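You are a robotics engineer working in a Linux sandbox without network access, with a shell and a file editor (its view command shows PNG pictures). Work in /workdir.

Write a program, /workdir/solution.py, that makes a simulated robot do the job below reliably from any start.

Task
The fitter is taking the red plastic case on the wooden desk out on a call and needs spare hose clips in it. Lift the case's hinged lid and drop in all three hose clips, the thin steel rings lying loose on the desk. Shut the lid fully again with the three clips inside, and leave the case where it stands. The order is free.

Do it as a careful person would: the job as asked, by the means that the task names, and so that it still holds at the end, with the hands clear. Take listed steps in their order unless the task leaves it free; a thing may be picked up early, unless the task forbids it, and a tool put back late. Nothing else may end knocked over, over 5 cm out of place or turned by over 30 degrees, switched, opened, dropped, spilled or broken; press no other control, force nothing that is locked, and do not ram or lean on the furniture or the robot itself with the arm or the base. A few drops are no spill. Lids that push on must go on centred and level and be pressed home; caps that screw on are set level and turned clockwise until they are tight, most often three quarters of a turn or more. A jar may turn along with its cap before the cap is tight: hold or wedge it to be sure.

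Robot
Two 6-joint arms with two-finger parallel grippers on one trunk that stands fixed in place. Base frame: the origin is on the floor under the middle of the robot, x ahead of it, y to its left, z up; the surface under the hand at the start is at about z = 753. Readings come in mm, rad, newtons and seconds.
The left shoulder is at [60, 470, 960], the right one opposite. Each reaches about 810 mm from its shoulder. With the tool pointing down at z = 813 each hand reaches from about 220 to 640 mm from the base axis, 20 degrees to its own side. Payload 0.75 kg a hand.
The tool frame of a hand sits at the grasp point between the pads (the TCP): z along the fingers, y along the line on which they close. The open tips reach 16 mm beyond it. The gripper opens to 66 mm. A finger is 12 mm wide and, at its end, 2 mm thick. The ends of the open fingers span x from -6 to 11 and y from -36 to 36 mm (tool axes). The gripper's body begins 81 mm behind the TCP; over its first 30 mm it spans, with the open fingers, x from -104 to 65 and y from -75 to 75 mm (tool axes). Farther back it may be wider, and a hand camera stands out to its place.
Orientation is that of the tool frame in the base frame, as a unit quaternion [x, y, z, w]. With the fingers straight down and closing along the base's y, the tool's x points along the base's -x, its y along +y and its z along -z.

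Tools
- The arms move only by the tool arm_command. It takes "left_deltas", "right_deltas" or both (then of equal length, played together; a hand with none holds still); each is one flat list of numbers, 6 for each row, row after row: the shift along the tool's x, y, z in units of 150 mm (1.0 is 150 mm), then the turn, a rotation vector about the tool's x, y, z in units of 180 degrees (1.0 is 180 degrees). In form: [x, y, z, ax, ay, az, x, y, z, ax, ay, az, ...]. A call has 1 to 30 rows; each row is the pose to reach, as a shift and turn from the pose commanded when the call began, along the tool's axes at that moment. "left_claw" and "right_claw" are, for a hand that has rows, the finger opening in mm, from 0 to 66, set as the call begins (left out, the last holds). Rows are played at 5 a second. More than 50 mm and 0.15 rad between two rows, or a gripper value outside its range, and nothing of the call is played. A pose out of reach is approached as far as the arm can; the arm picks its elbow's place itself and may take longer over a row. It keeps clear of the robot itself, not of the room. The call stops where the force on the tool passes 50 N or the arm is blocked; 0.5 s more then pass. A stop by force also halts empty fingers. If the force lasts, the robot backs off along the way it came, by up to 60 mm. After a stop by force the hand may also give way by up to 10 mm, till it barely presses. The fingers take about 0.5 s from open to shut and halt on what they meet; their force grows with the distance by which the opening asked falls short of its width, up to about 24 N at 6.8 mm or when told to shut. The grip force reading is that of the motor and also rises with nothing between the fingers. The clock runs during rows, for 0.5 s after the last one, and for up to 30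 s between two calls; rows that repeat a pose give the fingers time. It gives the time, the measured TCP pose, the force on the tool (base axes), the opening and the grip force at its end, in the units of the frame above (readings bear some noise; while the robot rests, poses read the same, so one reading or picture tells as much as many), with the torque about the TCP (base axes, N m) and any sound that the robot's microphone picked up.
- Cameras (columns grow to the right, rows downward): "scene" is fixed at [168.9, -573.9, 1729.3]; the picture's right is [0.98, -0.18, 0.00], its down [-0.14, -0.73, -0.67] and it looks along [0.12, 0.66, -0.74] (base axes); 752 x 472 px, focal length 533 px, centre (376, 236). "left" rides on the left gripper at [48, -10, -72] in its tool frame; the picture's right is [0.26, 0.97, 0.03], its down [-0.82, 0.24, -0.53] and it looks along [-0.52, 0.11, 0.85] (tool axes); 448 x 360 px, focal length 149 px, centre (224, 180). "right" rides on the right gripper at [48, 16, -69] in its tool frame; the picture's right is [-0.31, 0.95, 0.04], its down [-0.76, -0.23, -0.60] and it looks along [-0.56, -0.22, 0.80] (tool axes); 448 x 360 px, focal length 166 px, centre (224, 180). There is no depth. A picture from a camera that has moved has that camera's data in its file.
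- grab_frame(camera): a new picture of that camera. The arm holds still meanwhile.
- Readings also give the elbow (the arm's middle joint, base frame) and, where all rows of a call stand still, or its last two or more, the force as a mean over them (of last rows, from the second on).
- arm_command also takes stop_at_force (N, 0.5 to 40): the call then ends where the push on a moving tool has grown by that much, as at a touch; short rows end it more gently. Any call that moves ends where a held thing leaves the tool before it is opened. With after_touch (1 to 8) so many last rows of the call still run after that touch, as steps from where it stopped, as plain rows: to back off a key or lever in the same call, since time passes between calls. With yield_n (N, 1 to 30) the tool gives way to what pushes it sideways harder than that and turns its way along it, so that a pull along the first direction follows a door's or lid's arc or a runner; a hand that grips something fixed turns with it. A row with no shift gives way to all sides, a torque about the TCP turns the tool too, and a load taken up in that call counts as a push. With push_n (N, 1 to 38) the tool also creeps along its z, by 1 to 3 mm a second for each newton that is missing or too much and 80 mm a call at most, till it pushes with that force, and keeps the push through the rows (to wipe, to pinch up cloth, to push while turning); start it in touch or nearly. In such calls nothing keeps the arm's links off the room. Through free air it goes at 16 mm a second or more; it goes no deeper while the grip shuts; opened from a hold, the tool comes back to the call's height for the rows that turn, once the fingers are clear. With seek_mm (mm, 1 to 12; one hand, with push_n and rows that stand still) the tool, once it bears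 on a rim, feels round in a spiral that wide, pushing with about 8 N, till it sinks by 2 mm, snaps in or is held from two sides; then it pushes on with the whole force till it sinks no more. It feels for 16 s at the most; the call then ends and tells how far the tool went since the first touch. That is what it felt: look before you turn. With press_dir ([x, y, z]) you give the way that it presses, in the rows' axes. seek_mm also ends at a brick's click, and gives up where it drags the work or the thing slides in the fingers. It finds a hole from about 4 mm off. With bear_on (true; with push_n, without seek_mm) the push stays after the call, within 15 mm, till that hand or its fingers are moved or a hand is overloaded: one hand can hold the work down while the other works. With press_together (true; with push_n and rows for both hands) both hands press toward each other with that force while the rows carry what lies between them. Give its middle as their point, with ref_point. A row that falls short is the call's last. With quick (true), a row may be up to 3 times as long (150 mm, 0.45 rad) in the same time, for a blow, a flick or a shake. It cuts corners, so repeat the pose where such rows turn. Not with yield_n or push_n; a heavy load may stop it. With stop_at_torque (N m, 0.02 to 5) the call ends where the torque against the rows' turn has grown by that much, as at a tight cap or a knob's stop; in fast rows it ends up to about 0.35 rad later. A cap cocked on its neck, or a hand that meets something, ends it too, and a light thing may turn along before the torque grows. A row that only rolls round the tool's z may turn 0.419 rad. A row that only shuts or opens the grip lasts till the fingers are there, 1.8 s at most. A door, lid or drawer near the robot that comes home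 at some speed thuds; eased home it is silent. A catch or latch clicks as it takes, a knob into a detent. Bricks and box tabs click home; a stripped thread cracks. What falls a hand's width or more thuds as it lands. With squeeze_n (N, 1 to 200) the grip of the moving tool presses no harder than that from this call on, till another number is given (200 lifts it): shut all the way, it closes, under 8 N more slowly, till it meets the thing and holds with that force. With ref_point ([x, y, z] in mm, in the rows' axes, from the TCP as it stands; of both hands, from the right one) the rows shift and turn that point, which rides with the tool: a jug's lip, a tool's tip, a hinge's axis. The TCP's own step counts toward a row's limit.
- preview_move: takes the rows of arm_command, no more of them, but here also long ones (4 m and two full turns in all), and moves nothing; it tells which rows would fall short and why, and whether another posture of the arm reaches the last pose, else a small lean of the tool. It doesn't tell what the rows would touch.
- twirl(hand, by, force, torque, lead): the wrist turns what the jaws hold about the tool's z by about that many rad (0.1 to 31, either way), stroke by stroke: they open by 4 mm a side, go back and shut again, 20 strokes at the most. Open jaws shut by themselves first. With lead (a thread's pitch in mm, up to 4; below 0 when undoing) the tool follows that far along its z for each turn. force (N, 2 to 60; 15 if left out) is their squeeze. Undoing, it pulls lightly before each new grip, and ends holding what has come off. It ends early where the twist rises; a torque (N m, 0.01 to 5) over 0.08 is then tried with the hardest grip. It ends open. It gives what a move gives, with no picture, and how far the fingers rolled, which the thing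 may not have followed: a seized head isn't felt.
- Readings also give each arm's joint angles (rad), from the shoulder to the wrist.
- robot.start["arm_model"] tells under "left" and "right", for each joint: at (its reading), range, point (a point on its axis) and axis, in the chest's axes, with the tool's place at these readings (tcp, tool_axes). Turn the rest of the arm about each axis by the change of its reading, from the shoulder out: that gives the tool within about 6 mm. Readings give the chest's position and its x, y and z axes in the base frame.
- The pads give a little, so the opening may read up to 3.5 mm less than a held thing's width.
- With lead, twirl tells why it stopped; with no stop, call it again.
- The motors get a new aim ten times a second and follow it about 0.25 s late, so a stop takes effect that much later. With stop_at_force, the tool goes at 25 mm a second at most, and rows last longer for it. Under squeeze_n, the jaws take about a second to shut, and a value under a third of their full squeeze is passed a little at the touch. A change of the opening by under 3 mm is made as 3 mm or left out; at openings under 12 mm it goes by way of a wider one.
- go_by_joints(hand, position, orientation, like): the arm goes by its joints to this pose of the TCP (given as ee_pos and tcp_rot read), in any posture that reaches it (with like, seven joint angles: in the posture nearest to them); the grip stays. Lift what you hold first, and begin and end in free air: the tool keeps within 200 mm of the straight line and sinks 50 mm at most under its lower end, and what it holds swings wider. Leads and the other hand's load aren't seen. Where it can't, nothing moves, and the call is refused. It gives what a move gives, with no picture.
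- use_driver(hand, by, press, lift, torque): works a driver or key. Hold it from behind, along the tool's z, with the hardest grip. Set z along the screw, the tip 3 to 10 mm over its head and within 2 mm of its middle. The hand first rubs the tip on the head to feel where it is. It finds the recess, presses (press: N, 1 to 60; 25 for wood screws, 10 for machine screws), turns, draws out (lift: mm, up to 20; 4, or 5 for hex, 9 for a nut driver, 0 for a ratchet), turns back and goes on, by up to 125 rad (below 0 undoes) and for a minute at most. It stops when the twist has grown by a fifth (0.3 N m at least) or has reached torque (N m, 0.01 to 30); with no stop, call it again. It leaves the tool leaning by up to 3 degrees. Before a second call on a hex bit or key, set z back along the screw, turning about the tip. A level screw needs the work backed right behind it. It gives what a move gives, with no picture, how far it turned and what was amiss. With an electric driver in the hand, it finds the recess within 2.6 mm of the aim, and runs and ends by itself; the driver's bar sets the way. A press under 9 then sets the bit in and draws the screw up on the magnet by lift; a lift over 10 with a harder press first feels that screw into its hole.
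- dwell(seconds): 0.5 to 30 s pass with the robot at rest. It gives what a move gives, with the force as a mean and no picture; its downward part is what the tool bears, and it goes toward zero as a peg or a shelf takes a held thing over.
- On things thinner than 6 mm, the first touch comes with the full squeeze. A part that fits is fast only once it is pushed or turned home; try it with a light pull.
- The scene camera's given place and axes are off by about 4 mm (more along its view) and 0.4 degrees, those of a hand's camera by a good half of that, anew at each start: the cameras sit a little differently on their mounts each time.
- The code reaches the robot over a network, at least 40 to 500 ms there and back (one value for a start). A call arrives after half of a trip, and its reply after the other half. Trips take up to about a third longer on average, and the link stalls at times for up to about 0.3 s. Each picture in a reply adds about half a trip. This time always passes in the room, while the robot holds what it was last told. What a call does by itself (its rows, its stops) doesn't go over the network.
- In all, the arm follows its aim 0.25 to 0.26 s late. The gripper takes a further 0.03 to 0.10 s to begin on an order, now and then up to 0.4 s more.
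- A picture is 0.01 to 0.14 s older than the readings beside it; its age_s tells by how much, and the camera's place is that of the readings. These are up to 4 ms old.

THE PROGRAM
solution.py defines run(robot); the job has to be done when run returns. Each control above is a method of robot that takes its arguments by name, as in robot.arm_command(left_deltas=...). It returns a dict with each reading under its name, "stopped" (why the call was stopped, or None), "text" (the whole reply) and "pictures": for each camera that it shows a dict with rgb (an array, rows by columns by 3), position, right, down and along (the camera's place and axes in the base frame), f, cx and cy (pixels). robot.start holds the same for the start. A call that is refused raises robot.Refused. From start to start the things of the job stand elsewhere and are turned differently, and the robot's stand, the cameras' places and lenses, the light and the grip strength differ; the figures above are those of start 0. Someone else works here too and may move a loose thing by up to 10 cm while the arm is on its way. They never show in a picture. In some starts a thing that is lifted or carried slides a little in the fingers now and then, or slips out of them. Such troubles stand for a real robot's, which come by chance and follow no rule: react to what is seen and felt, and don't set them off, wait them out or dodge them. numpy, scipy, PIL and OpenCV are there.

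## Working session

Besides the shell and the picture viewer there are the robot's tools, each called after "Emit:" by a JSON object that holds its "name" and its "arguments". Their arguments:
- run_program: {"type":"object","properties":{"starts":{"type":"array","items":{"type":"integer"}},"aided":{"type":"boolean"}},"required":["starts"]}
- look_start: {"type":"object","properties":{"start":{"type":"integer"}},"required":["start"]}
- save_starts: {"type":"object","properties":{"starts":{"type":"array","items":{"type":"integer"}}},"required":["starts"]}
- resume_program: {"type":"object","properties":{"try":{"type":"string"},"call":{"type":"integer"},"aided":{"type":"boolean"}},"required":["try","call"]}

Start 0 reads:
time: 0.0
left_ee_pos: [300.1, 469.6, 1157.7]
left_tcp_rot: [-0.001, 1.0, 0.001, -0.003]
left_wrist_force: [0.2, -0.2, 0.9]
left_moment: [-0.01, -0.03, 0.0]
left_opening: 66.1
left_gripper_force: 0.1
left_joint angles: [0.002, -0.339, 0.0, 1.588, -0.002, 1.897, 0.002]
left_elbow: [17.2, 469.9, 1262.9]
right_ee_pos: [300.2, -470.4, 1158.2]
right_tcp_rot: [-0.001, 1.0, -0.001, -0.003]
right_wrist_force: [0.1, 0.4, 0.2]
right_moment: [0.02, -0.05, -0.01]
right_opening: 66.1
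right_gripper_force: 0.1
right_joint angles: [0.0, -0.337, 0.0, 1.587, -0.002, 1.901, -0.003]
right_elbow: [17.2, -469.9, 1263.0]
chest position: [-0.1, 0.1, 960.0]
chest axes: [[1.0, 0.0, 0.0], [0.0, 1.0, 0.0], [0.0, 0.0, 1.0]]
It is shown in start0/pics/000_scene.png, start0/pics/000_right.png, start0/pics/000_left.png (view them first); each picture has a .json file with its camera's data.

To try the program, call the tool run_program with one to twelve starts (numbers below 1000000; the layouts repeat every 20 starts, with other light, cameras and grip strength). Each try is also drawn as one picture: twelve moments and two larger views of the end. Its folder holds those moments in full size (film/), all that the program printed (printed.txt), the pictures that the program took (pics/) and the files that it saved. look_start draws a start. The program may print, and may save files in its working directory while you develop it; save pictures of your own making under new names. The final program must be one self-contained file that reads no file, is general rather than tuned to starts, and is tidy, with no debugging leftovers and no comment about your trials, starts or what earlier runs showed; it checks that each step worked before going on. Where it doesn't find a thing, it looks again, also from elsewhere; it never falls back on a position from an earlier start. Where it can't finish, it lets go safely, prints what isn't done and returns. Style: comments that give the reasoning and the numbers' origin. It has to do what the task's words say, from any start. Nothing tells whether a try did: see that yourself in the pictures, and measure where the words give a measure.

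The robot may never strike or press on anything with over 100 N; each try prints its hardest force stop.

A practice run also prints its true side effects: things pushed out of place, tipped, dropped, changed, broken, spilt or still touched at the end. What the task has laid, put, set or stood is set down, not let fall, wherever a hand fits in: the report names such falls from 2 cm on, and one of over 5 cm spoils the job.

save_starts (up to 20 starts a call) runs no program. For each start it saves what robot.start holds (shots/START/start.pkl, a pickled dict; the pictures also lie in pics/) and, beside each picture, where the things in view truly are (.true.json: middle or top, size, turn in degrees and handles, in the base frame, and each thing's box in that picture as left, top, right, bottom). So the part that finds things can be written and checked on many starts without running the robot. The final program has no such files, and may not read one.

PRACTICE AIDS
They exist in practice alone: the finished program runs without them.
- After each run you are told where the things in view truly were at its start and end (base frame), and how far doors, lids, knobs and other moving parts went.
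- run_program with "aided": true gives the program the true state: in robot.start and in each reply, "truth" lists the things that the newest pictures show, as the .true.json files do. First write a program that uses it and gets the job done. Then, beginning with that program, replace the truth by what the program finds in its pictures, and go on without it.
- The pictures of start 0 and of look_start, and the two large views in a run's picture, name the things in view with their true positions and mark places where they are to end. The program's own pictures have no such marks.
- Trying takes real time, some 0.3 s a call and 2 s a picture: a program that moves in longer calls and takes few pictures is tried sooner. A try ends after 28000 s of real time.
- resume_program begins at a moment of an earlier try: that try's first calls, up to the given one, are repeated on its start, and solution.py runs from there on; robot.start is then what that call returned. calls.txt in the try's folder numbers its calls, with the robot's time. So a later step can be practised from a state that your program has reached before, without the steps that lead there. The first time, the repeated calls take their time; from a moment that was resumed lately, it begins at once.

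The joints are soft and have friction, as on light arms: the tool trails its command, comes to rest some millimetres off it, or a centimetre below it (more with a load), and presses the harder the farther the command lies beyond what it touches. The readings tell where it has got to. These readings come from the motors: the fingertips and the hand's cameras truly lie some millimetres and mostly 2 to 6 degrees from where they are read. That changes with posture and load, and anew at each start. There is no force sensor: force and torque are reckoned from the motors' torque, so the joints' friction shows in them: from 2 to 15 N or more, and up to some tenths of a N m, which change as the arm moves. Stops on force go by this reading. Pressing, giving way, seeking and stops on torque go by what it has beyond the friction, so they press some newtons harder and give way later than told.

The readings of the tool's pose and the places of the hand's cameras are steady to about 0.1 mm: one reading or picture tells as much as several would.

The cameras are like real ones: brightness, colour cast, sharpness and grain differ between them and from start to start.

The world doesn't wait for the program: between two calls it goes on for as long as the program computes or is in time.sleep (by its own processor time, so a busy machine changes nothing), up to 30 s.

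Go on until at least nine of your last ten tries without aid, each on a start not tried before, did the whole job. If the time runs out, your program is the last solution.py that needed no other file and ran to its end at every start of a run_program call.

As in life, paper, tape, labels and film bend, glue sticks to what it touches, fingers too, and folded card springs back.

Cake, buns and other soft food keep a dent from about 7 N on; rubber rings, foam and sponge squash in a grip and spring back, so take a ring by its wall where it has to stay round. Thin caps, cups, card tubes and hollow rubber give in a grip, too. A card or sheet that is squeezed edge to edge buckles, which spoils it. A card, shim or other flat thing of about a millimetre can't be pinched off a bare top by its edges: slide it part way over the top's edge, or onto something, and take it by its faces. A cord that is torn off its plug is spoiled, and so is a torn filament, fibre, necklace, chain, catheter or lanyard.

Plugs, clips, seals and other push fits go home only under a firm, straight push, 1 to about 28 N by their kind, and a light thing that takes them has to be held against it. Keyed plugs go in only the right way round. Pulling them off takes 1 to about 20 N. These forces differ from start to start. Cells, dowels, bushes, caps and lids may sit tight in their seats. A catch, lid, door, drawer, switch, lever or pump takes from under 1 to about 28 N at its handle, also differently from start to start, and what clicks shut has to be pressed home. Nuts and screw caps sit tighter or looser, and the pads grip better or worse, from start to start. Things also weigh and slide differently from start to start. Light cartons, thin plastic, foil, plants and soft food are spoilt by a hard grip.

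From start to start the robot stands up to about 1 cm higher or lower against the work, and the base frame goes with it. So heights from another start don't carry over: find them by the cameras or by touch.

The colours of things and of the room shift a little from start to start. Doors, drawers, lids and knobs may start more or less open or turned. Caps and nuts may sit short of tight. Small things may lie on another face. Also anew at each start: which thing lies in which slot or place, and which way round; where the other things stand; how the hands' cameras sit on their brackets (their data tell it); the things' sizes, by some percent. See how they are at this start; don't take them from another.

```bash
cd /workdir; ls -laR . | head -50; cat start0/pics/*.json; nproc; python3 -c "import cv2, numpy, scipy; print(cv2.__version__, numpy.__version__, scipy.__version__)"; pip list 2>/dev/null | head -100
```

```text
.:
total 16
drwxr-xr-x  4 agent agent 4096 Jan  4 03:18 .
drwxr-xr-x 22 root  root  4096 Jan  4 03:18 ..
drwxr-xr-x  2 agent agent 4096 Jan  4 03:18 pics
drwxr-xr-x  3 agent agent 4096 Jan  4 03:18 start0

./pics:
total 8
drwxr-xr-x 2 agent agent 4096 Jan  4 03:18 .
drwxr-xr-x 4 agent agent 4096 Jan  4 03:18 ..

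./start0:
total 12
drwxr-xr-x 3 agent agent 4096 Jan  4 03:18 .
drwxr-xr-x 4 agent agent 4096 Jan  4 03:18 ..
drwxr-xr-x 2 agent agent 4096 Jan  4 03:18 pics

./start0/pics:
total 1000
drwxr-xr-x 2 agent agent   4096 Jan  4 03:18 .
drwxr-xr-x 3 agent agent   4096 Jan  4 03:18 ..
-rw-r--r-- 1 agent agent    197 Jan  1  1970 000_left.json
-rw-r--r-- 1 agent agent 229312 Jan  1  1970 000_left.png
-rw-r--r-- 1 agent agent    199 Jan  1  1970 000_right.json
-rw-r--r-- 1 agent agent 235942 Jan  1  1970 000_right.png
-rw-r--r-- 1 agent agent    194 Jan  1  1970 000_scene.json
-rw-r--r-- 1 agent agent 534084 Jan  1  1970 000_scene.png
{"position": [252.8, 460.0, 1229.9], "right": [-0.2611, 0.9647, -0.0332], "down": [0.8194, 0.2397, 0.5207], "along": [0.5103, 0.1087, -0.8531], "f": 148.8, "cx": 224.0, "cy": 180.0, "age_s": 0.043}{"position": [253.2, -454.8, 1226.9], "right": [0.3104, 0.9497, -0.0421], "down": [0.7677, -0.2244, 0.6003], "along": [0.5606, -0.2187, -0.7987], "f": 165.6, "cx": 224.0, "cy": 180.0, "age_s": 0.033}{"position": [168.9, -573.9, 1729.3], "right": [0.9833, -0.182, 0.0], "down": [-0.1352, -0.7305, -0.6693], "along": [0.1218, 0.6582, -0.743], "f": 533.1, "cx": 376.0, "cy": 236.0, "age_s": 0.06}2
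4.12.0 2.3.5 1.16.1
```

View /workdir/start0/pics/000_scene.png

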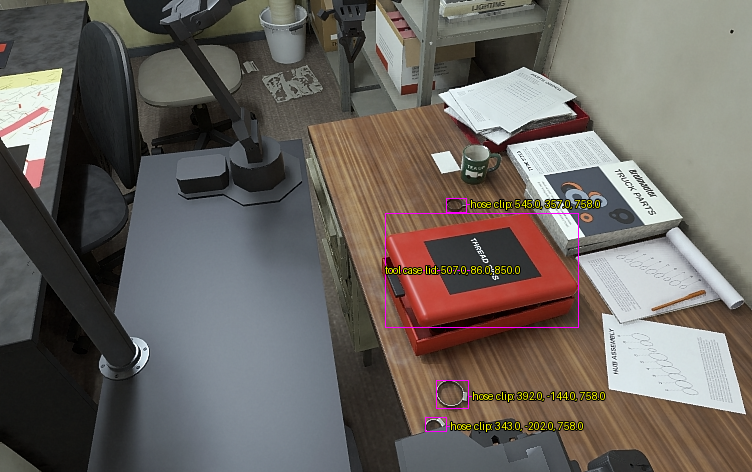

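View /workdir/start0/pics/000_right.png

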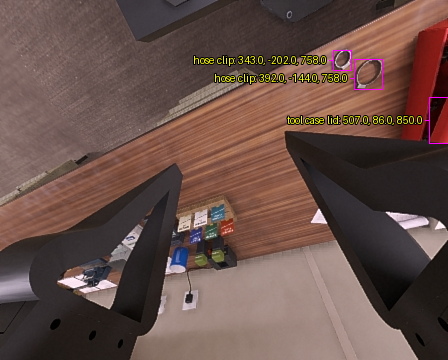

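View /workdir/start0/pics/000_left.png

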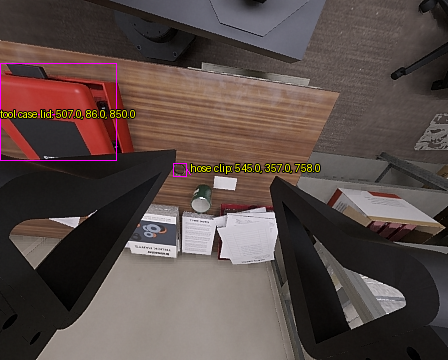

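Emit:
{"name": "save_starts", "arguments": {"starts": [0,1,2,3,4,5,6,7,8,9,10,11,12,13,14,15,16,17,18,19]}}

```text
shots/0: start.pkl, pics/000_scene.true.json, pics/000_right.true.json, pics/000_left.true.json
shots/1: start.pkl, pics/000_scene.true.json, pics/000_right.true.json, pics/000_left.true.json
shots/2: start.pkl, pics/000_scene.true.json, pics/000_right.true.json, pics/000_left.true.json
shots/3: start.pkl, pics/000_scene.true.json, pics/000_right.true.json, pics/000_left.true.json
shots/4: start.pkl, pics/000_scene.true.json, pics/000_right.true.json, pics/000_left.true.json
shots/5: start.pkl, pics/000_scene.true.json, pics/000_right.true.json, pics/000_left.true.json
shots/6: start.pkl, pics/000_scene.true.json, pics/000_right.true.json, pics/000_left.true.json
shots/7: start.pkl, pics/000_scene.true.json, pics/000_right.true.json, pics/000_left.true.json
shots/8: start.pkl, pics/000_scene.true.json, pics/000_right.true.json, pics/000_left.true.json
shots/9: start.pkl, pics/000_scene.true.json, pics/000_right.true.json, pics/000_left.true.json
shots/10: start.pkl, pics/000_scene.true.json, pics/000_right.true.json, pics/000_left.true.json
shots/11: start.pkl, pics/000_scene.true.json, pics/000_right.true.json, pics/000_left.true.json
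shots/12: start.pkl, pics/000_scene.true.json, pics/000_right.true.json, pics/000_left.true.json
shots/13: start.pkl, pics/000_scene.true.json, pics/000_right.true.json, pics/000_left.true.json
shots/14: start.pkl, pics/000_scene.true.json, pics/000_right.true.json, pics/000_left.true.json
shots/15: start.pkl, pics/000_scene.true.json, pics/000_right.true.json, pics/000_left.true.json
shots/16: start.pkl, pics/000_scene.true.json, pics/000_right.true.json, pics/000_left.true.json
shots/17: start.pkl, pics/000_scene.true.json, pics/000_right.true.json, pics/000_left.true.json
shots/18: start.pkl, pics/000_scene.true.json, pics/000_right.true.json, pics/000_left.true.json
shots/19: start.pkl, pics/000_scene.true.json, pics/000_right.true.json, pics/000_left.true.json
```

Emit:
{"name": "look_start", "arguments": {"start": 1}}

```text
time: 0.0
left_ee_pos: [300.2, 470.0, 1157.8]
left_tcp_rot: [0.0, 1.0, 0.001, -0.002]
left_wrist_force: [0.4, 0.1, 0.4]
left_moment: [-0.01, 0.05, -0.01]
left_opening: 66.0
left_gripper_force: 0.2
left_joint angles: [0.002, -0.339, 0.0, 1.587, -0.002, 1.899, 0.0]
left_elbow: [17.0, 470.1, 1263.0]
right_ee_pos: [300.1, -469.3, 1157.1]
right_tcp_rot: [-0.003, 1.0, 0.001, -0.004]
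right_wrist_force: [-0.4, 0.0, 0.1]
right_moment: [-0.02, 0.02, -0.03]
right_opening: 66.0
right_gripper_force: 0.1
right_joint angles: [0.002, -0.335, 0.0, 1.588, 0.002, 1.901, -0.005]
right_elbow: [17.1, -470.0, 1262.8]
chest position: [-0.1, 0.0, 960.0]
chest axes: [[1.0, 0.0, 0.0], [0.0, 1.0, 0.0], [0.0, 0.0, 1.0]]
pictures: runs/002_start1/pics/000_scene.png, runs/002_start1/pics/000_right.png, runs/002_start1/pics/000_left.png
```

```bash
cd /workdir; ls -R shots/0 runs; cat shots/0/pics/*.true.json; python3 -c "
import pickle
d=pickle.load(open('shots/0/start.pkl','rb'))
for k,v in d.items():
    if k=='pictures':
        for c,p in v.items(): print(c,{a:(b.shape if hasattr(b,'shape') and len(b.shape)>1 else b) for a,b in p.items()})
    else: print(k,repr(v))
"
```

```text
runs:
002_start1

runs/002_start1:
pics

runs/002_start1/pics:
000_left.json
000_left.png
000_right.json
000_right.png
000_scene.json
000_scene.png

shots/0:
pics
start.pkl

shots/0/pics:
000_left.json
000_left.png
000_left.true.json
000_right.json
000_right.png
000_right.true.json
000_scene.json
000_scene.png
000_scene.true.json
{"time_s": 0.0, "things": [{"name": "tool case lid", "centre": [507.0, 86.0, 850.0], "handles": [[319.0, 62.0, 858.0]], "moves": "turns", "axis": [-0.12, 0.99, 0.0], "pivot": [681.0, 107.0, 812.0], "now": 5.9, "shut_open": [0.0, 60.0], "box": [0, 63, 116, 160]}, {"name": "hose clip", "centre": [343.0, -202.0, 758.0], "size": [40.0, 32.0, 11.0], "yaw": 27.0, "tilt": 0, "foot_top_z": [753.0, 764.0]}, {"name": "hose clip", "centre": [545.0, 357.0, 758.0], "size": [50.0, 43.0, 11.0], "yaw": -6.0, "tilt": 0, "foot_top_z": [753.0, 764.0], "box": [173, 163, 186, 176]}, {"name": "hose clip", "centre": [392.0, -144.0, 758.0], "size": [60.0, 53.0, 11.0], "yaw": -22.0, "tilt":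 0, "foot_top_z": [753.0, 764.0]}]}{"time_s": 0.0, "things": [{"name": "tool case lid", "centre": [507.0, 86.0, 850.0], "handles": [[319.0, 62.0, 858.0]], "moves": "turns", "axis": [-0.12, 0.99, 0.0], "pivot": [681.0, 107.0, 812.0], "now": 5.9, "shut_open": [0.0, 60.0], "box": [429, 97, 448, 143]}, {"name": "hose clip", "centre": [343.0, -202.0, 758.0], "size": [40.0, 32.0, 11.0], "yaw": 27.0, "tilt": 0, "foot_top_z": [753.0, 764.0], "box": [333, 50, 351, 70]}, {"name": "hose clip", "centre": [545.0, 357.0, 758.0], "size": [50.0, 43.0, 11.0], "yaw": -6.0, "tilt": 0, "foot_top_z": [753.0, 764.0]}, {"name": "hose clip", "centre": [392.0, -144.0, 758.0], "size": [60.0, 53.0, 11.0], "yaw": -22.0, "tilt": 0, "foot_top_z": [753.0, 764.0], "box": [354, 59, 382, 89]}]}{"time_s": 0.0, "things": [{"name": "tool case lid", "centre": [507.0, 86.0, 850.0], "handles": [[319.0, 62.0, 858.0]], "moves": "turns", "axis": [-0.12, 0.99, 0.0], "pivot": [681.0, 107.0, 812.0], "now": 5.9, "shut_open": [0.0, 60.0], "box": [385, 213, 578, 327]}, {"name": "hose clip", "centre": [343.0, -202.0, 758.0], "size": [40.0, 32.0, 11.0], "yaw": 27.0, "tilt": 0, "foot_top_z": [753.0, 764.0], "box": [425, 417, 446, 431]}, {"name": "hose clip", "centre": [545.0, 357.0, 758.0], "size": [50.0, 43.0, 11.0], "yaw": -6.0, "tilt": 0, "foot_top_z": [753.0, 764.0], "box": [446, 198, 466, 212]}, {"name": "hose clip", "centre": [392.0, -144.0, 758.0], "size": [60.0, 53.0, 11.0], "yaw": -22.0, "tilt": 0, "foot_top_z": [753.0, 764.0], "box": [436, 380, 468, 408]}]}stopped None
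text 'time: 0.0\nleft_ee_pos: [300.1, 469.6, 1157.7]\nleft_tcp_rot: [-0.001, 1.0, 0.001, -0.003]\nleft_wrist_force: [0.2, -0.2, 0.9]\nleft_moment: [-0.01, -0.03, 0.0]\nleft_opening: 66.1\nleft_gripper_force: 0.1\nleft_joint angles: [0.002, -0.339, 0.0, 1.588, -0.002, 1.897, 0.002]\nleft_elbow: [17.2, 469.9, 1262.9]\nright_ee_pos: [300.2, -470.4, 1158.2]\nright_tcp_rot: [-0.001, 1.0, -0.001, -0.003]\nright_wrist_force: [0.1, 0.4, 0.2]\nright_moment: [0.02, -0.05, -0.01]\nright_opening: 66.1\nright_gripper_force: 0.1\nright_joint angles: [0.0, -0.337, 0.0, 1.587, -0.002, 1.901, -0.003]\nright_elbow: [17.2, -469.9, 1263.0]\nchest position: [-0.1, 0.1, 960.0]\nchest axes: [[1.0, 0.0, 0.0], [0.0, 1.0, 0.0], [0.0, 0.0, 1.0]]'
time 0.0
left_ee_pos [300.1, 469.6, 1157.7]
left_tcp_rot [-0.001, 1.0, 0.001, -0.003]
left_wrist_force [0.2, -0.2, 0.9]
left_moment [-0.01, -0.03, 0.0]
left_opening 66.1
left_gripper_force 0.1
left_joint angles [0.002, -0.339, 0.0, 1.588, -0.002, 1.897, 0.002]
left_elbow [17.2, 469.9, 1262.9]
right_ee_pos [300.2, -470.4, 1158.2]
right_tcp_rot [-0.001, 1.0, -0.001, -0.003]
right_wrist_force [0.1, 0.4, 0.2]
right_moment [0.02, -0.05, -0.01]
right_opening 66.1
right_gripper_force 0.1
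right_joint angles [0.0, -0.337, 0.0, 1.587, -0.002, 1.901, -0.003]
right_elbow [17.2, -469.9, 1263.0]
chest position [-0.1, 0.1, 960.0]
chest axes [[1.0, 0.0, 0.0], [0.0, 1.0, 0.0], [0.0, 0.0, 1.0]]
scene {'position': array([ 168.9, -573.9, 1729.3]), 'right': array([ 0.9833, -0.182 ,  0.    ]), 'down': array([-0.1352, -0.7305, -0.6693]), 'along': array([ 0.1218,  0.6582, -0.743 ]), 'f': 533.1, 'cx': 376.0, 'cy': 236.0, 'age_s': 0.06, 'rgb': (472, 752, 3)}
right {'position': array([ 253.2, -454.8, 1226.9]), 'right': array([ 0.3104,  0.9497, -0.0421]), 'down': array([ 0.7677, -0.2244,  0.6003]), 'along': array([ 0.5606, -0.2187, -0.7987]), 'f': 165.6, 'cx': 224.0, 'cy': 180.0, 'age_s': 0.033, 'rgb': (360, 448, 3)}
left {'position': array([ 252.8,  460. , 1229.9]), 'right': array([-0.2611,  0.9647, -0.0332]), 'down': array([0.8194, 0.2397, 0.5207]), 'along': array([ 0.5103,  0.1087, -0.8531]), 'f': 148.8, 'cx': 224.0, 'cy': 180.0, 'age_s': 0.043, 'rgb': (360, 448, 3)}
arm_model {'left': {'at': [0.00244, -0.33807, 0.0, 1.58773, -0.0014, 1.89787, 0.00262], 'range': [[-3.05433, 3.05433], [-1.81514, 1.22173], [0.0, 0.0], [0.03491, 3.10669], [-3.05433, 3.05433], [-1.8326, 2.19911], [-3.05433, 3.05433]], 'point': [[60.0, 470.0, -48.1], [60.0, 470.0, 0.0], [60.0, 470.0, 0.0], [16.7, 470.1, 302.8], [206.5, 469.7, 365.9], [301.4, 469.4, 397.4], [300.7, 469.6, 292.7]], 'axis': [[0.0, 0.0, -1.0], [0.0024, 1.0, 0.0], [0.0, 0.0, 0.0], [0.0024, 1.0, 0.0], [-0.9489, 0.0022, -0.3156], [0.0019, 1.0, 0.0014], [0.0061, -0.0014, 1.0]], 'slides': [False, False, False, False, False, False, False], 'tcp': [300.2, 469.7, 197.7], 'tool_axes': [[-1.0, -0.0015, 0.0053], [-0.0014, 1.0, 0.0014], [-0.0053, 0.0014, -1.0]]}, 'right': {'at': [0.0, -0.33772, 0.0, 1.58598, -0.00244, 1.89979, -0.00384], 'range':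 [[-3.05433, 3.05433], [-1.81514, 1.22173], [0.0, 0.0], [0.03491, 3.10669], [-3.05433, 3.05433], [-1.8326, 2.19911], [-3.05433, 3.05433]], 'point': [[60.0, -470.0, -48.0], [60.0, -470.0, 0.0], [60.0, -470.0, 0.0], [16.8, -470.0, 302.8], [206.5, -470.0, 366.2], [301.3, -470.0, 397.9], [300.7, -470.2, 293.1]], 'axis': [[0.0, 0.0, 1.0], [-0.0001, 1.0, 0.0], [0.0, 0.0, 0.0], [-0.0001, 1.0, 0.0], [0.9485, 0.0001, 0.3169], [0.0007, 1.0, -0.0022], [-0.0066, -0.0022, -1.0]], 'slides': [False, False, False, False, False, False, False], 'tcp': [300.1, -470.4, 198.1], 'tool_axes': [[-1.0, -0.0024, 0.0058], [-0.0024, 1.0, -0.0022], [-0.0058, -0.0022, -1.0]]}}
```

View /workdir/runs/002_start1/pics/000_scene.png

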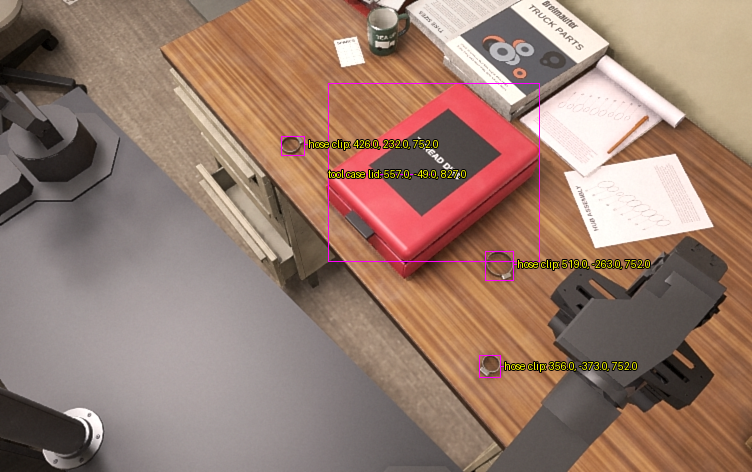

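```bash
cd /workdir; mkdir -p dev; cat > dev/sheet.py <<'E'
import pickle, json, numpy as np, cv2
for g in range(0,20,4):
    ims=[]
    for s in range(g,g+4):
        d=pickle.load(open(f'shots/{s}/start.pkl','rb'))
        im=d['pictures']['scene']['rgb'].copy()
        im=cv2.resize(im,(752,472)) if im.shape[:2]!=(472,752) else im
        cv2.putText(im,str(s),(5,25),0,1,(255,255,0),2)
        ims.append(im)
    cv2.imwrite(f'dev/sheet{g}.png',np.vstack([np.hstack(ims[:2]),np.hstack(ims[2:])])[...,::-1])
for s in range(20):
    d=pickle.load(open(f'shots/{s}/start.pkl','rb'))
    th={}
    for c in ['scene','left','right']:
        t=json.load(open(f'shots/{s}/pics/000_{c}.true.json'))['things']
    p=d['pictures']
    print(s,'scene',p['scene']['position'],p['scene']['f'],p['scene']['rgb'].shape,'L',p['left']['f'],p['left']['position'],'R',p['right']['f'],p['right']['position'])
    t=json.load(open(f'shots/{s}/pics/000_scene.true.json'))['things']
    for x in t:
        if 'lid' in x['name']: print('    lid',x['centre'],x['handles'],x['axis'],x['pivot'],x['now'],x['shut_open'],'box' in x)
        else: print('   ',x['name'],x['centre'],x['size'],x['yaw'],x['tilt'],x['foot_top_z'],'box' in x)
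E
python3 dev/sheet.py
```

```text
0 scene [ 168.9 -573.9 1729.3] 533.1 (472, 752, 3) L 148.8 [ 252.8  460.  1229.9] R 165.6 [ 253.2 -454.8 1226.9]
    lid [507.0, 86.0, 850.0] [[319.0, 62.0, 858.0]] [-0.12, 0.99, 0.0] [681.0, 107.0, 812.0] 5.9 [0.0, 60.0] True
    hose clip [343.0, -202.0, 758.0] [40.0, 32.0, 11.0] 27.0 0 [753.0, 764.0] True
    hose clip [545.0, 357.0, 758.0] [50.0, 43.0, 11.0] -6.0 0 [753.0, 764.0] True
    hose clip [392.0, -144.0, 758.0] [60.0, 53.0, 11.0] -22.0 0 [753.0, 764.0] True
1 scene [  16.5 -425.8 1775.9] 585.4 (472, 752, 3) L 162.6 [ 249.9  452.4 1231.8] R 148.9 [ 248.7 -459.3 1226.2]
    lid [557.0, -49.0, 827.0] [[366.0, -35.0, 816.0]] [0.07, 1.0, 0.0] [738.0, -62.0, 807.0] -0.0 [0.0, 60.0] True
    hose clip [356.0, -373.0, 752.0] [38.0, 31.0, 11.0] -177.0 0 [747.0, 758.0] True
    hose clip [426.0, 232.0, 752.0] [48.0, 41.0, 11.0] -13.0 0 [747.0, 758.0] True
    hose clip [519.0, -263.0, 752.0] [58.0, 51.0, 11.0] -112.0 0 [747.0, 758.0] True
2 scene [ 758.4  430.5 1751.3] 470.4 (472, 752, 3) L 139.4 [ 250.8  455.4 1227.2] R 158.5 [ 235.2 -190.  1290.9]
    lid [490.0, -46.0, 824.0] [[298.0, -25.0, 813.0]] [0.11, 0.99, 0.0] [670.0, -65.0, 804.0] -0.0 [0.0, 60.0] True
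    hose clip [302.0, -221.0, 750.0] [42.0, 34.0, 12.0] 46.0 0 [744.0, 756.0] True
    hose clip [519.0, 290.0, 750.0] [52.0, 45.0, 12.0] 109.0 0 [744.0, 756.0] True
    hose clip [346.0, -393.0, 750.0] [63.0, 56.0, 12.0] 71.0 0 [744.0, 756.0] True
3 scene [-272.2  779.  1819.9] 648.4 (472, 752, 3) L 150.0 [ 256.6  457.5 1227.1] R 169.8 [ 257.2 -452.4 1226.7]
    lid [502.0, 48.0, 854.0] [[326.0, 45.0, 869.0]] [-0.02, 1.0, 0.0] [664.0, 51.0, 811.0] 8.4 [0.0, 60.0] True
    hose clip [445.0, -268.0, 762.0] [39.0, 32.0, 11.0] -126.0 0 [756.0, 767.0] True
    hose clip [541.0, 296.0, 762.0] [49.0, 42.0, 11.0] -157.0 0 [756.0, 767.0] True
    hose clip [603.0, -181.0, 762.0] [59.0, 52.0, 11.0] -22.0 0 [756.0, 767.0] True
4 scene [ 230.1 -500.9 1577.8] 612.6 (472, 752, 3) L 152.9 [ 247.3  186.2 1271.5] R 171.2 [ 221.2  -82.2 1251.3]
    lid [534.0, 82.0, 844.0] [[364.0, 70.0, 866.0]] [-0.07, 1.0, 0.0] [689.0, 93.0, 797.0] 10.6 [0.0, 60.0] True
    hose clip [416.0, -200.0, 748.0] [38.0, 31.0, 11.0] 49.0 0 [743.0, 754.0] True
    hose clip [490.0, 330.0, 748.0] [48.0, 41.0, 11.0] 114.0 0 [743.0, 754.0] True
    hose clip [568.0, -126.0, 748.0] [58.0, 51.0, 11.0] -105.0 0 [743.0, 754.0] True
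5 scene [ 257.2 -575.7 1746.9] 524.8 (472, 752, 3) L 140.8 [ 248.3  451.2 1231.5] R 153.4 [ 246.5 -452.9 1231.9]
    lid [550.0, 103.0, 819.0] [[364.0, 85.0, 808.0]] [-0.09, 1.0, 0.0] [726.0, 119.0, 800.0] -0.0 [0.0, 60.0] True
    hose clip [385.0, -115.0, 746.0] [37.0, 30.0, 10.0] 148.0 0 [741.0, 751.0] True
    hose clip [374.0, 427.0, 746.0] [46.0, 40.0, 10.0] 162.0 0 [741.0, 751.0] True
    hose clip [639.0, -259.0, 746.0] [56.0, 49.0, 10.0] -57.0 0 [741.0, 751.0] True
6 scene [ -54.8 -503.5 1698.5] 638.3 (472, 752, 3) L 155.4 [ 252.   462.8 1230.7] R 168.3 [ 245.1 -457.9 1231.9]
    lid [466.0, 40.0, 829.0] [[276.0, 32.0, 818.0]] [-0.04, 1.0, 0.0] [645.0, 48.0, 809.0] -0.0 [0.0, 60.0] True
    hose clip [383.0, -311.0, 755.0] [37.0, 30.0, 10.0] 157.0 0 [750.0, 760.0] True
    hose clip [320.0, 237.0, 755.0] [46.0, 39.0, 10.0] 25.0 0 [750.0, 760.0] True
    hose clip [517.0, -170.0, 755.0] [55.0, 49.0, 10.0] 106.0 0 [750.0, 760.0] True
7 scene [ 778.4  557.5 1648.7] 481.1 (472, 752, 3) L 159.1 [ 248.8  450.7 1230.3] R 146.3 [ 252.8 -456.  1232.1]
    lid [494.0, 46.0, 831.0] [[300.0, 41.0, 820.0]] [-0.03, 1.0, 0.0] [676.0, 51.0, 811.0] -0.0 [0.0, 60.0] True
    hose clip [417.0, -229.0, 756.0] [39.0, 32.0, 11.0] 68.0 0 [750.0, 761.0] True
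    hose clip [496.0, 212.0, 756.0] [49.0, 42.0, 11.0] 104.0 0 [750.0, 761.0] True
    hose clip [495.0, -169.0, 756.0] [59.0, 52.0, 11.0] -32.0 0 [750.0, 761.0] True
8 scene [ 946.9 -269.6 1629. ] 532.1 (472, 752, 3) L 155.1 [ 253.4  462.7 1230.6] R 164.0 [ 210.1 -125.6 1254.5]
    lid [497.0, 40.0, 823.0] [[328.0, 66.0, 813.0]] [0.15, 0.99, 0.0] [656.0, 15.0, 805.0] -0.0 [0.0, 60.0] True
    hose clip [420.0, -189.0, 757.0] [40.0, 33.0, 11.0] 125.0 0 [751.0, 762.0] True
    hose clip [528.0, 189.0, 757.0] [51.0, 43.0, 11.0] -84.0 0 [751.0, 762.0] True
    hose clip [479.0, -320.0, 757.0] [61.0, 54.0, 11.0] -121.0 0 [751.0, 762.0] True
9 scene [ 895.7 -482.  1678.2] 526.8 (472, 752, 3) L 151.6 [ 250.7  452.9 1231.1] R 149.1 [ 249.5 -454.2 1229.9]
    lid [526.0, 107.0, 823.0] [[342.0, 85.0, 811.0]] [-0.12, 0.99, 0.0] [699.0, 128.0, 803.0] -0.0 [0.0, 60.0] True
    hose clip [479.0, -280.0, 750.0] [37.0, 30.0, 10.0] 174.0 0 [745.0, 755.0] True
    hose clip [431.0, 450.0, 750.0] [47.0, 40.0, 10.0] -16.0 0 [745.0, 755.0] True
    hose clip [541.0, -271.0, 750.0] [56.0, 49.0, 10.0] -133.0 0 [745.0, 755.0] True
10 scene [ 524.5 -732.5 1582.1] 521.5 (472, 752, 3) L 152.4 [ 244.   455.3 1231.7] R 157.2 [ 252.3 -460.8 1226.2]
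    lid [511.0, 36.0, 850.0] [[337.0, 9.0, 868.0]] [-0.15, 0.99, 0.0] [671.0, 61.0, 805.0] 9.3 [0.0, 60.0] True
    hose clip [431.0, -133.0, 755.0] [40.0, 33.0, 11.0] -142.0 0 [749.0, 760.0] True
    hose clip [471.0, 399.0, 755.0] [50.0, 43.0, 11.0] -175.0 0 [749.0, 760.0] True
    hose clip [550.0, -305.0, 755.0] [60.0, 53.0, 11.0] 171.0 0 [749.0, 760.0] True
11 scene [ 965.  -395.  1472.7] 537.4 (472, 752, 3) L 167.7 [ 256.7  454.  1258.8] R 165.8 [ 210.7 -125.7 1260.7]
    lid [507.0, 9.0, 826.0] [[333.0, 2.0, 816.0]] [-0.04, 1.0, 0.0] [670.0, 16.0, 808.0] -0.0 [0.0, 60.0] True
    hose clip [369.0, -218.0, 759.0] [42.0, 34.0, 12.0] 95.0 0 [753.0, 765.0] True
    hose clip [583.0, 338.0, 759.0] [52.0, 45.0, 12.0] -25.0 0 [753.0, 765.0] True
    hose clip [405.0, -281.0, 759.0] [63.0, 56.0, 12.0] -171.0 0 [753.0, 765.0] True
12 scene [ 574.9   46.5 1926.3] 472.4 (472, 752, 3) L 156.2 [ 248.6  454.3 1229.5] R 162.7 [ 248.6 -454.4 1229.8]
    lid [510.0, 36.0, 843.0] [[345.0, 88.0, 855.0]] [0.3, 0.95, 0.0] [662.0, -13.0, 805.0] 7.3 [0.0, 60.0] True
    hose clip [359.0, -161.0, 756.0] [39.0, 32.0, 11.0] -8.0 0 [750.0, 761.0] True
    hose clip [396.0, 242.0, 756.0] [49.0, 42.0, 11.0] 22.0 0 [750.0, 761.0] True
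    hose clip [445.0, -167.0, 756.0] [59.0, 52.0, 11.0] -44.0 0 [750.0, 761.0] True
13 scene [ 899.8 -415.3 1690.6] 624.3 (472, 752, 3) L 151.2 [ 260.5  162.2 1254.7] R 162.6 [ 254.2 -457.3 1230. ]
    lid [494.0, 125.0, 821.0] [[326.0, 130.0, 811.0]] [0.03, 1.0, 0.0] [654.0, 120.0, 804.0] -0.0 [0.0, 60.0] True
    hose clip [462.0, -239.0, 756.0] [39.0, 32.0, 11.0] -71.0 0 [750.0, 761.0] True
    hose clip [426.0, 437.0, 756.0] [49.0, 42.0, 11.0] 74.0 0 [750.0, 761.0] True
    hose clip [462.0, -136.0, 756.0] [59.0, 52.0, 11.0] 177.0 0 [750.0, 761.0] True
14 scene [ 868.9  540.8 1588.2] 492.0 (472, 752, 3) L 161.0 [ 252.8  457.9 1228.2] R 168.8 [ 254.6 -452.  1227. ]
    lid [490.0, -12.0, 826.0] [[306.0, 29.0, 815.0]] [0.21, 0.98, 0.0] [663.0, -50.0, 806.0] -0.0 [0.0, 60.0] True
    hose clip [294.0, -339.0, 753.0] [39.0, 32.0, 11.0] -88.0 0 [747.0, 758.0] True
    hose clip [417.0, 299.0, 753.0] [49.0, 42.0, 11.0] -12.0 0 [747.0, 758.0] True
    hose clip [455.0, -204.0, 753.0] [59.0, 52.0, 11.0] -61.0 0 [747.0, 758.0] True
15 scene [-173.6 -819.7 1837.3] 648.4 (472, 752, 3) L 139.3 [ 199.5  121.4 1271.4] R 166.2 [ 254.8 -458.6 1231.4]
    lid [502.0, 69.0, 843.0] [[326.0, 77.0, 849.0]] [0.05, 1.0, 0.0] [666.0, 61.0, 809.0] 5.5 [0.0, 60.0] True
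    hose clip [445.0, -244.0, 758.0] [37.0, 31.0, 10.0] 152.0 0 [753.0, 764.0] True
    hose clip [312.0, 347.0, 758.0] [47.0, 40.0, 10.0] 82.0 0 [753.0, 764.0] True
    hose clip [541.0, -327.0, 758.0] [56.0, 50.0, 10.0] -92.0 0 [753.0, 764.0] True
16 scene [ 917.2 -712.9 1550.5] 558.5 (472, 752, 3) L 153.5 [ 251.5  461.5 1228.4] R 138.4 [ 248.5 -459.4 1227.8]
    lid [621.0, -13.0, 850.0] [[436.0, 8.0, 854.0]] [0.11, 0.99, 0.0] [793.0, -32.0, 817.0] 4.7 [0.0, 60.0] True
    hose clip [532.0, -301.0, 764.0] [42.0, 35.0, 12.0] 172.0 0 [758.0, 770.0] True
    hose clip [576.0, 295.0, 764.0] [53.0, 45.0, 12.0] -47.0 0 [758.0, 770.0] True
    hose clip [612.0, -203.0, 764.0] [64.0, 56.0, 12.0] -163.0 0 [758.0, 770.0] True
17 scene [ 821.3  630.9 1586.4] 476.3 (472, 752, 3) L 172.8 [ 255.2  458.9 1227.9] R 154.0 [ 253.4 -461.7 1226.4]
    lid [541.0, 61.0, 829.0] [[366.0, 68.0, 818.0]] [0.04, 1.0, 0.0] [706.0, 55.0, 811.0] -0.0 [0.0, 60.0] True
    hose clip [518.0, -267.0, 761.0] [40.0, 33.0, 11.0] 124.0 0 [756.0, 767.0] True
    hose clip [412.0, 309.0, 761.0] [51.0, 43.0, 11.0] 50.0 0 [756.0, 767.0] True
    hose clip [386.0, -192.0, 761.0] [61.0, 54.0, 11.0] -20.0 0 [756.0, 767.0] True
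18 scene [  39.   617.8 1633.3] 598.6 (472, 752, 3) L 149.5 [ 247.4  455.1 1269.7] R 155.4 [ 207.  -130.  1268.1]
    lid [564.0, 8.0, 850.0] [[390.0, -2.0, 860.0]] [-0.06, 1.0, 0.0] [725.0, 18.0, 814.0] 6.5 [0.0, 60.0] True
    hose clip [418.0, -176.0, 764.0] [39.0, 32.0, 11.0] 71.0 0 [759.0, 770.0] True
    hose clip [488.0, 333.0, 764.0] [49.0, 42.0, 11.0] 20.0 0 [759.0, 770.0] True
    hose clip [549.0, -355.0, 764.0] [59.0, 52.0, 11.0] -113.0 0 [759.0, 770.0] True
19 scene [ 321.8  898.8 1942.6] 648.4 (472, 752, 3) L 146.7 [ 252.8  458.3 1255.2] R 162.9 [ 218.5  -97.4 1255.1]
    lid [547.0, 14.0, 841.0] [[374.0, 17.0, 849.0]] [0.02, 1.0, 0.0] [706.0, 10.0, 805.0] 6.2 [0.0, 60.0] True
    hose clip [330.0, -344.0, 756.0] [37.0, 30.0, 10.0] 10.0 0 [751.0, 762.0] True
    hose clip [428.0, 221.0, 756.0] [46.0, 40.0, 10.0] -77.0 0 [751.0, 762.0] True
    hose clip [436.0, -213.0, 756.0] [56.0, 49.0, 10.0] -176.0 0 [751.0, 762.0] True
```

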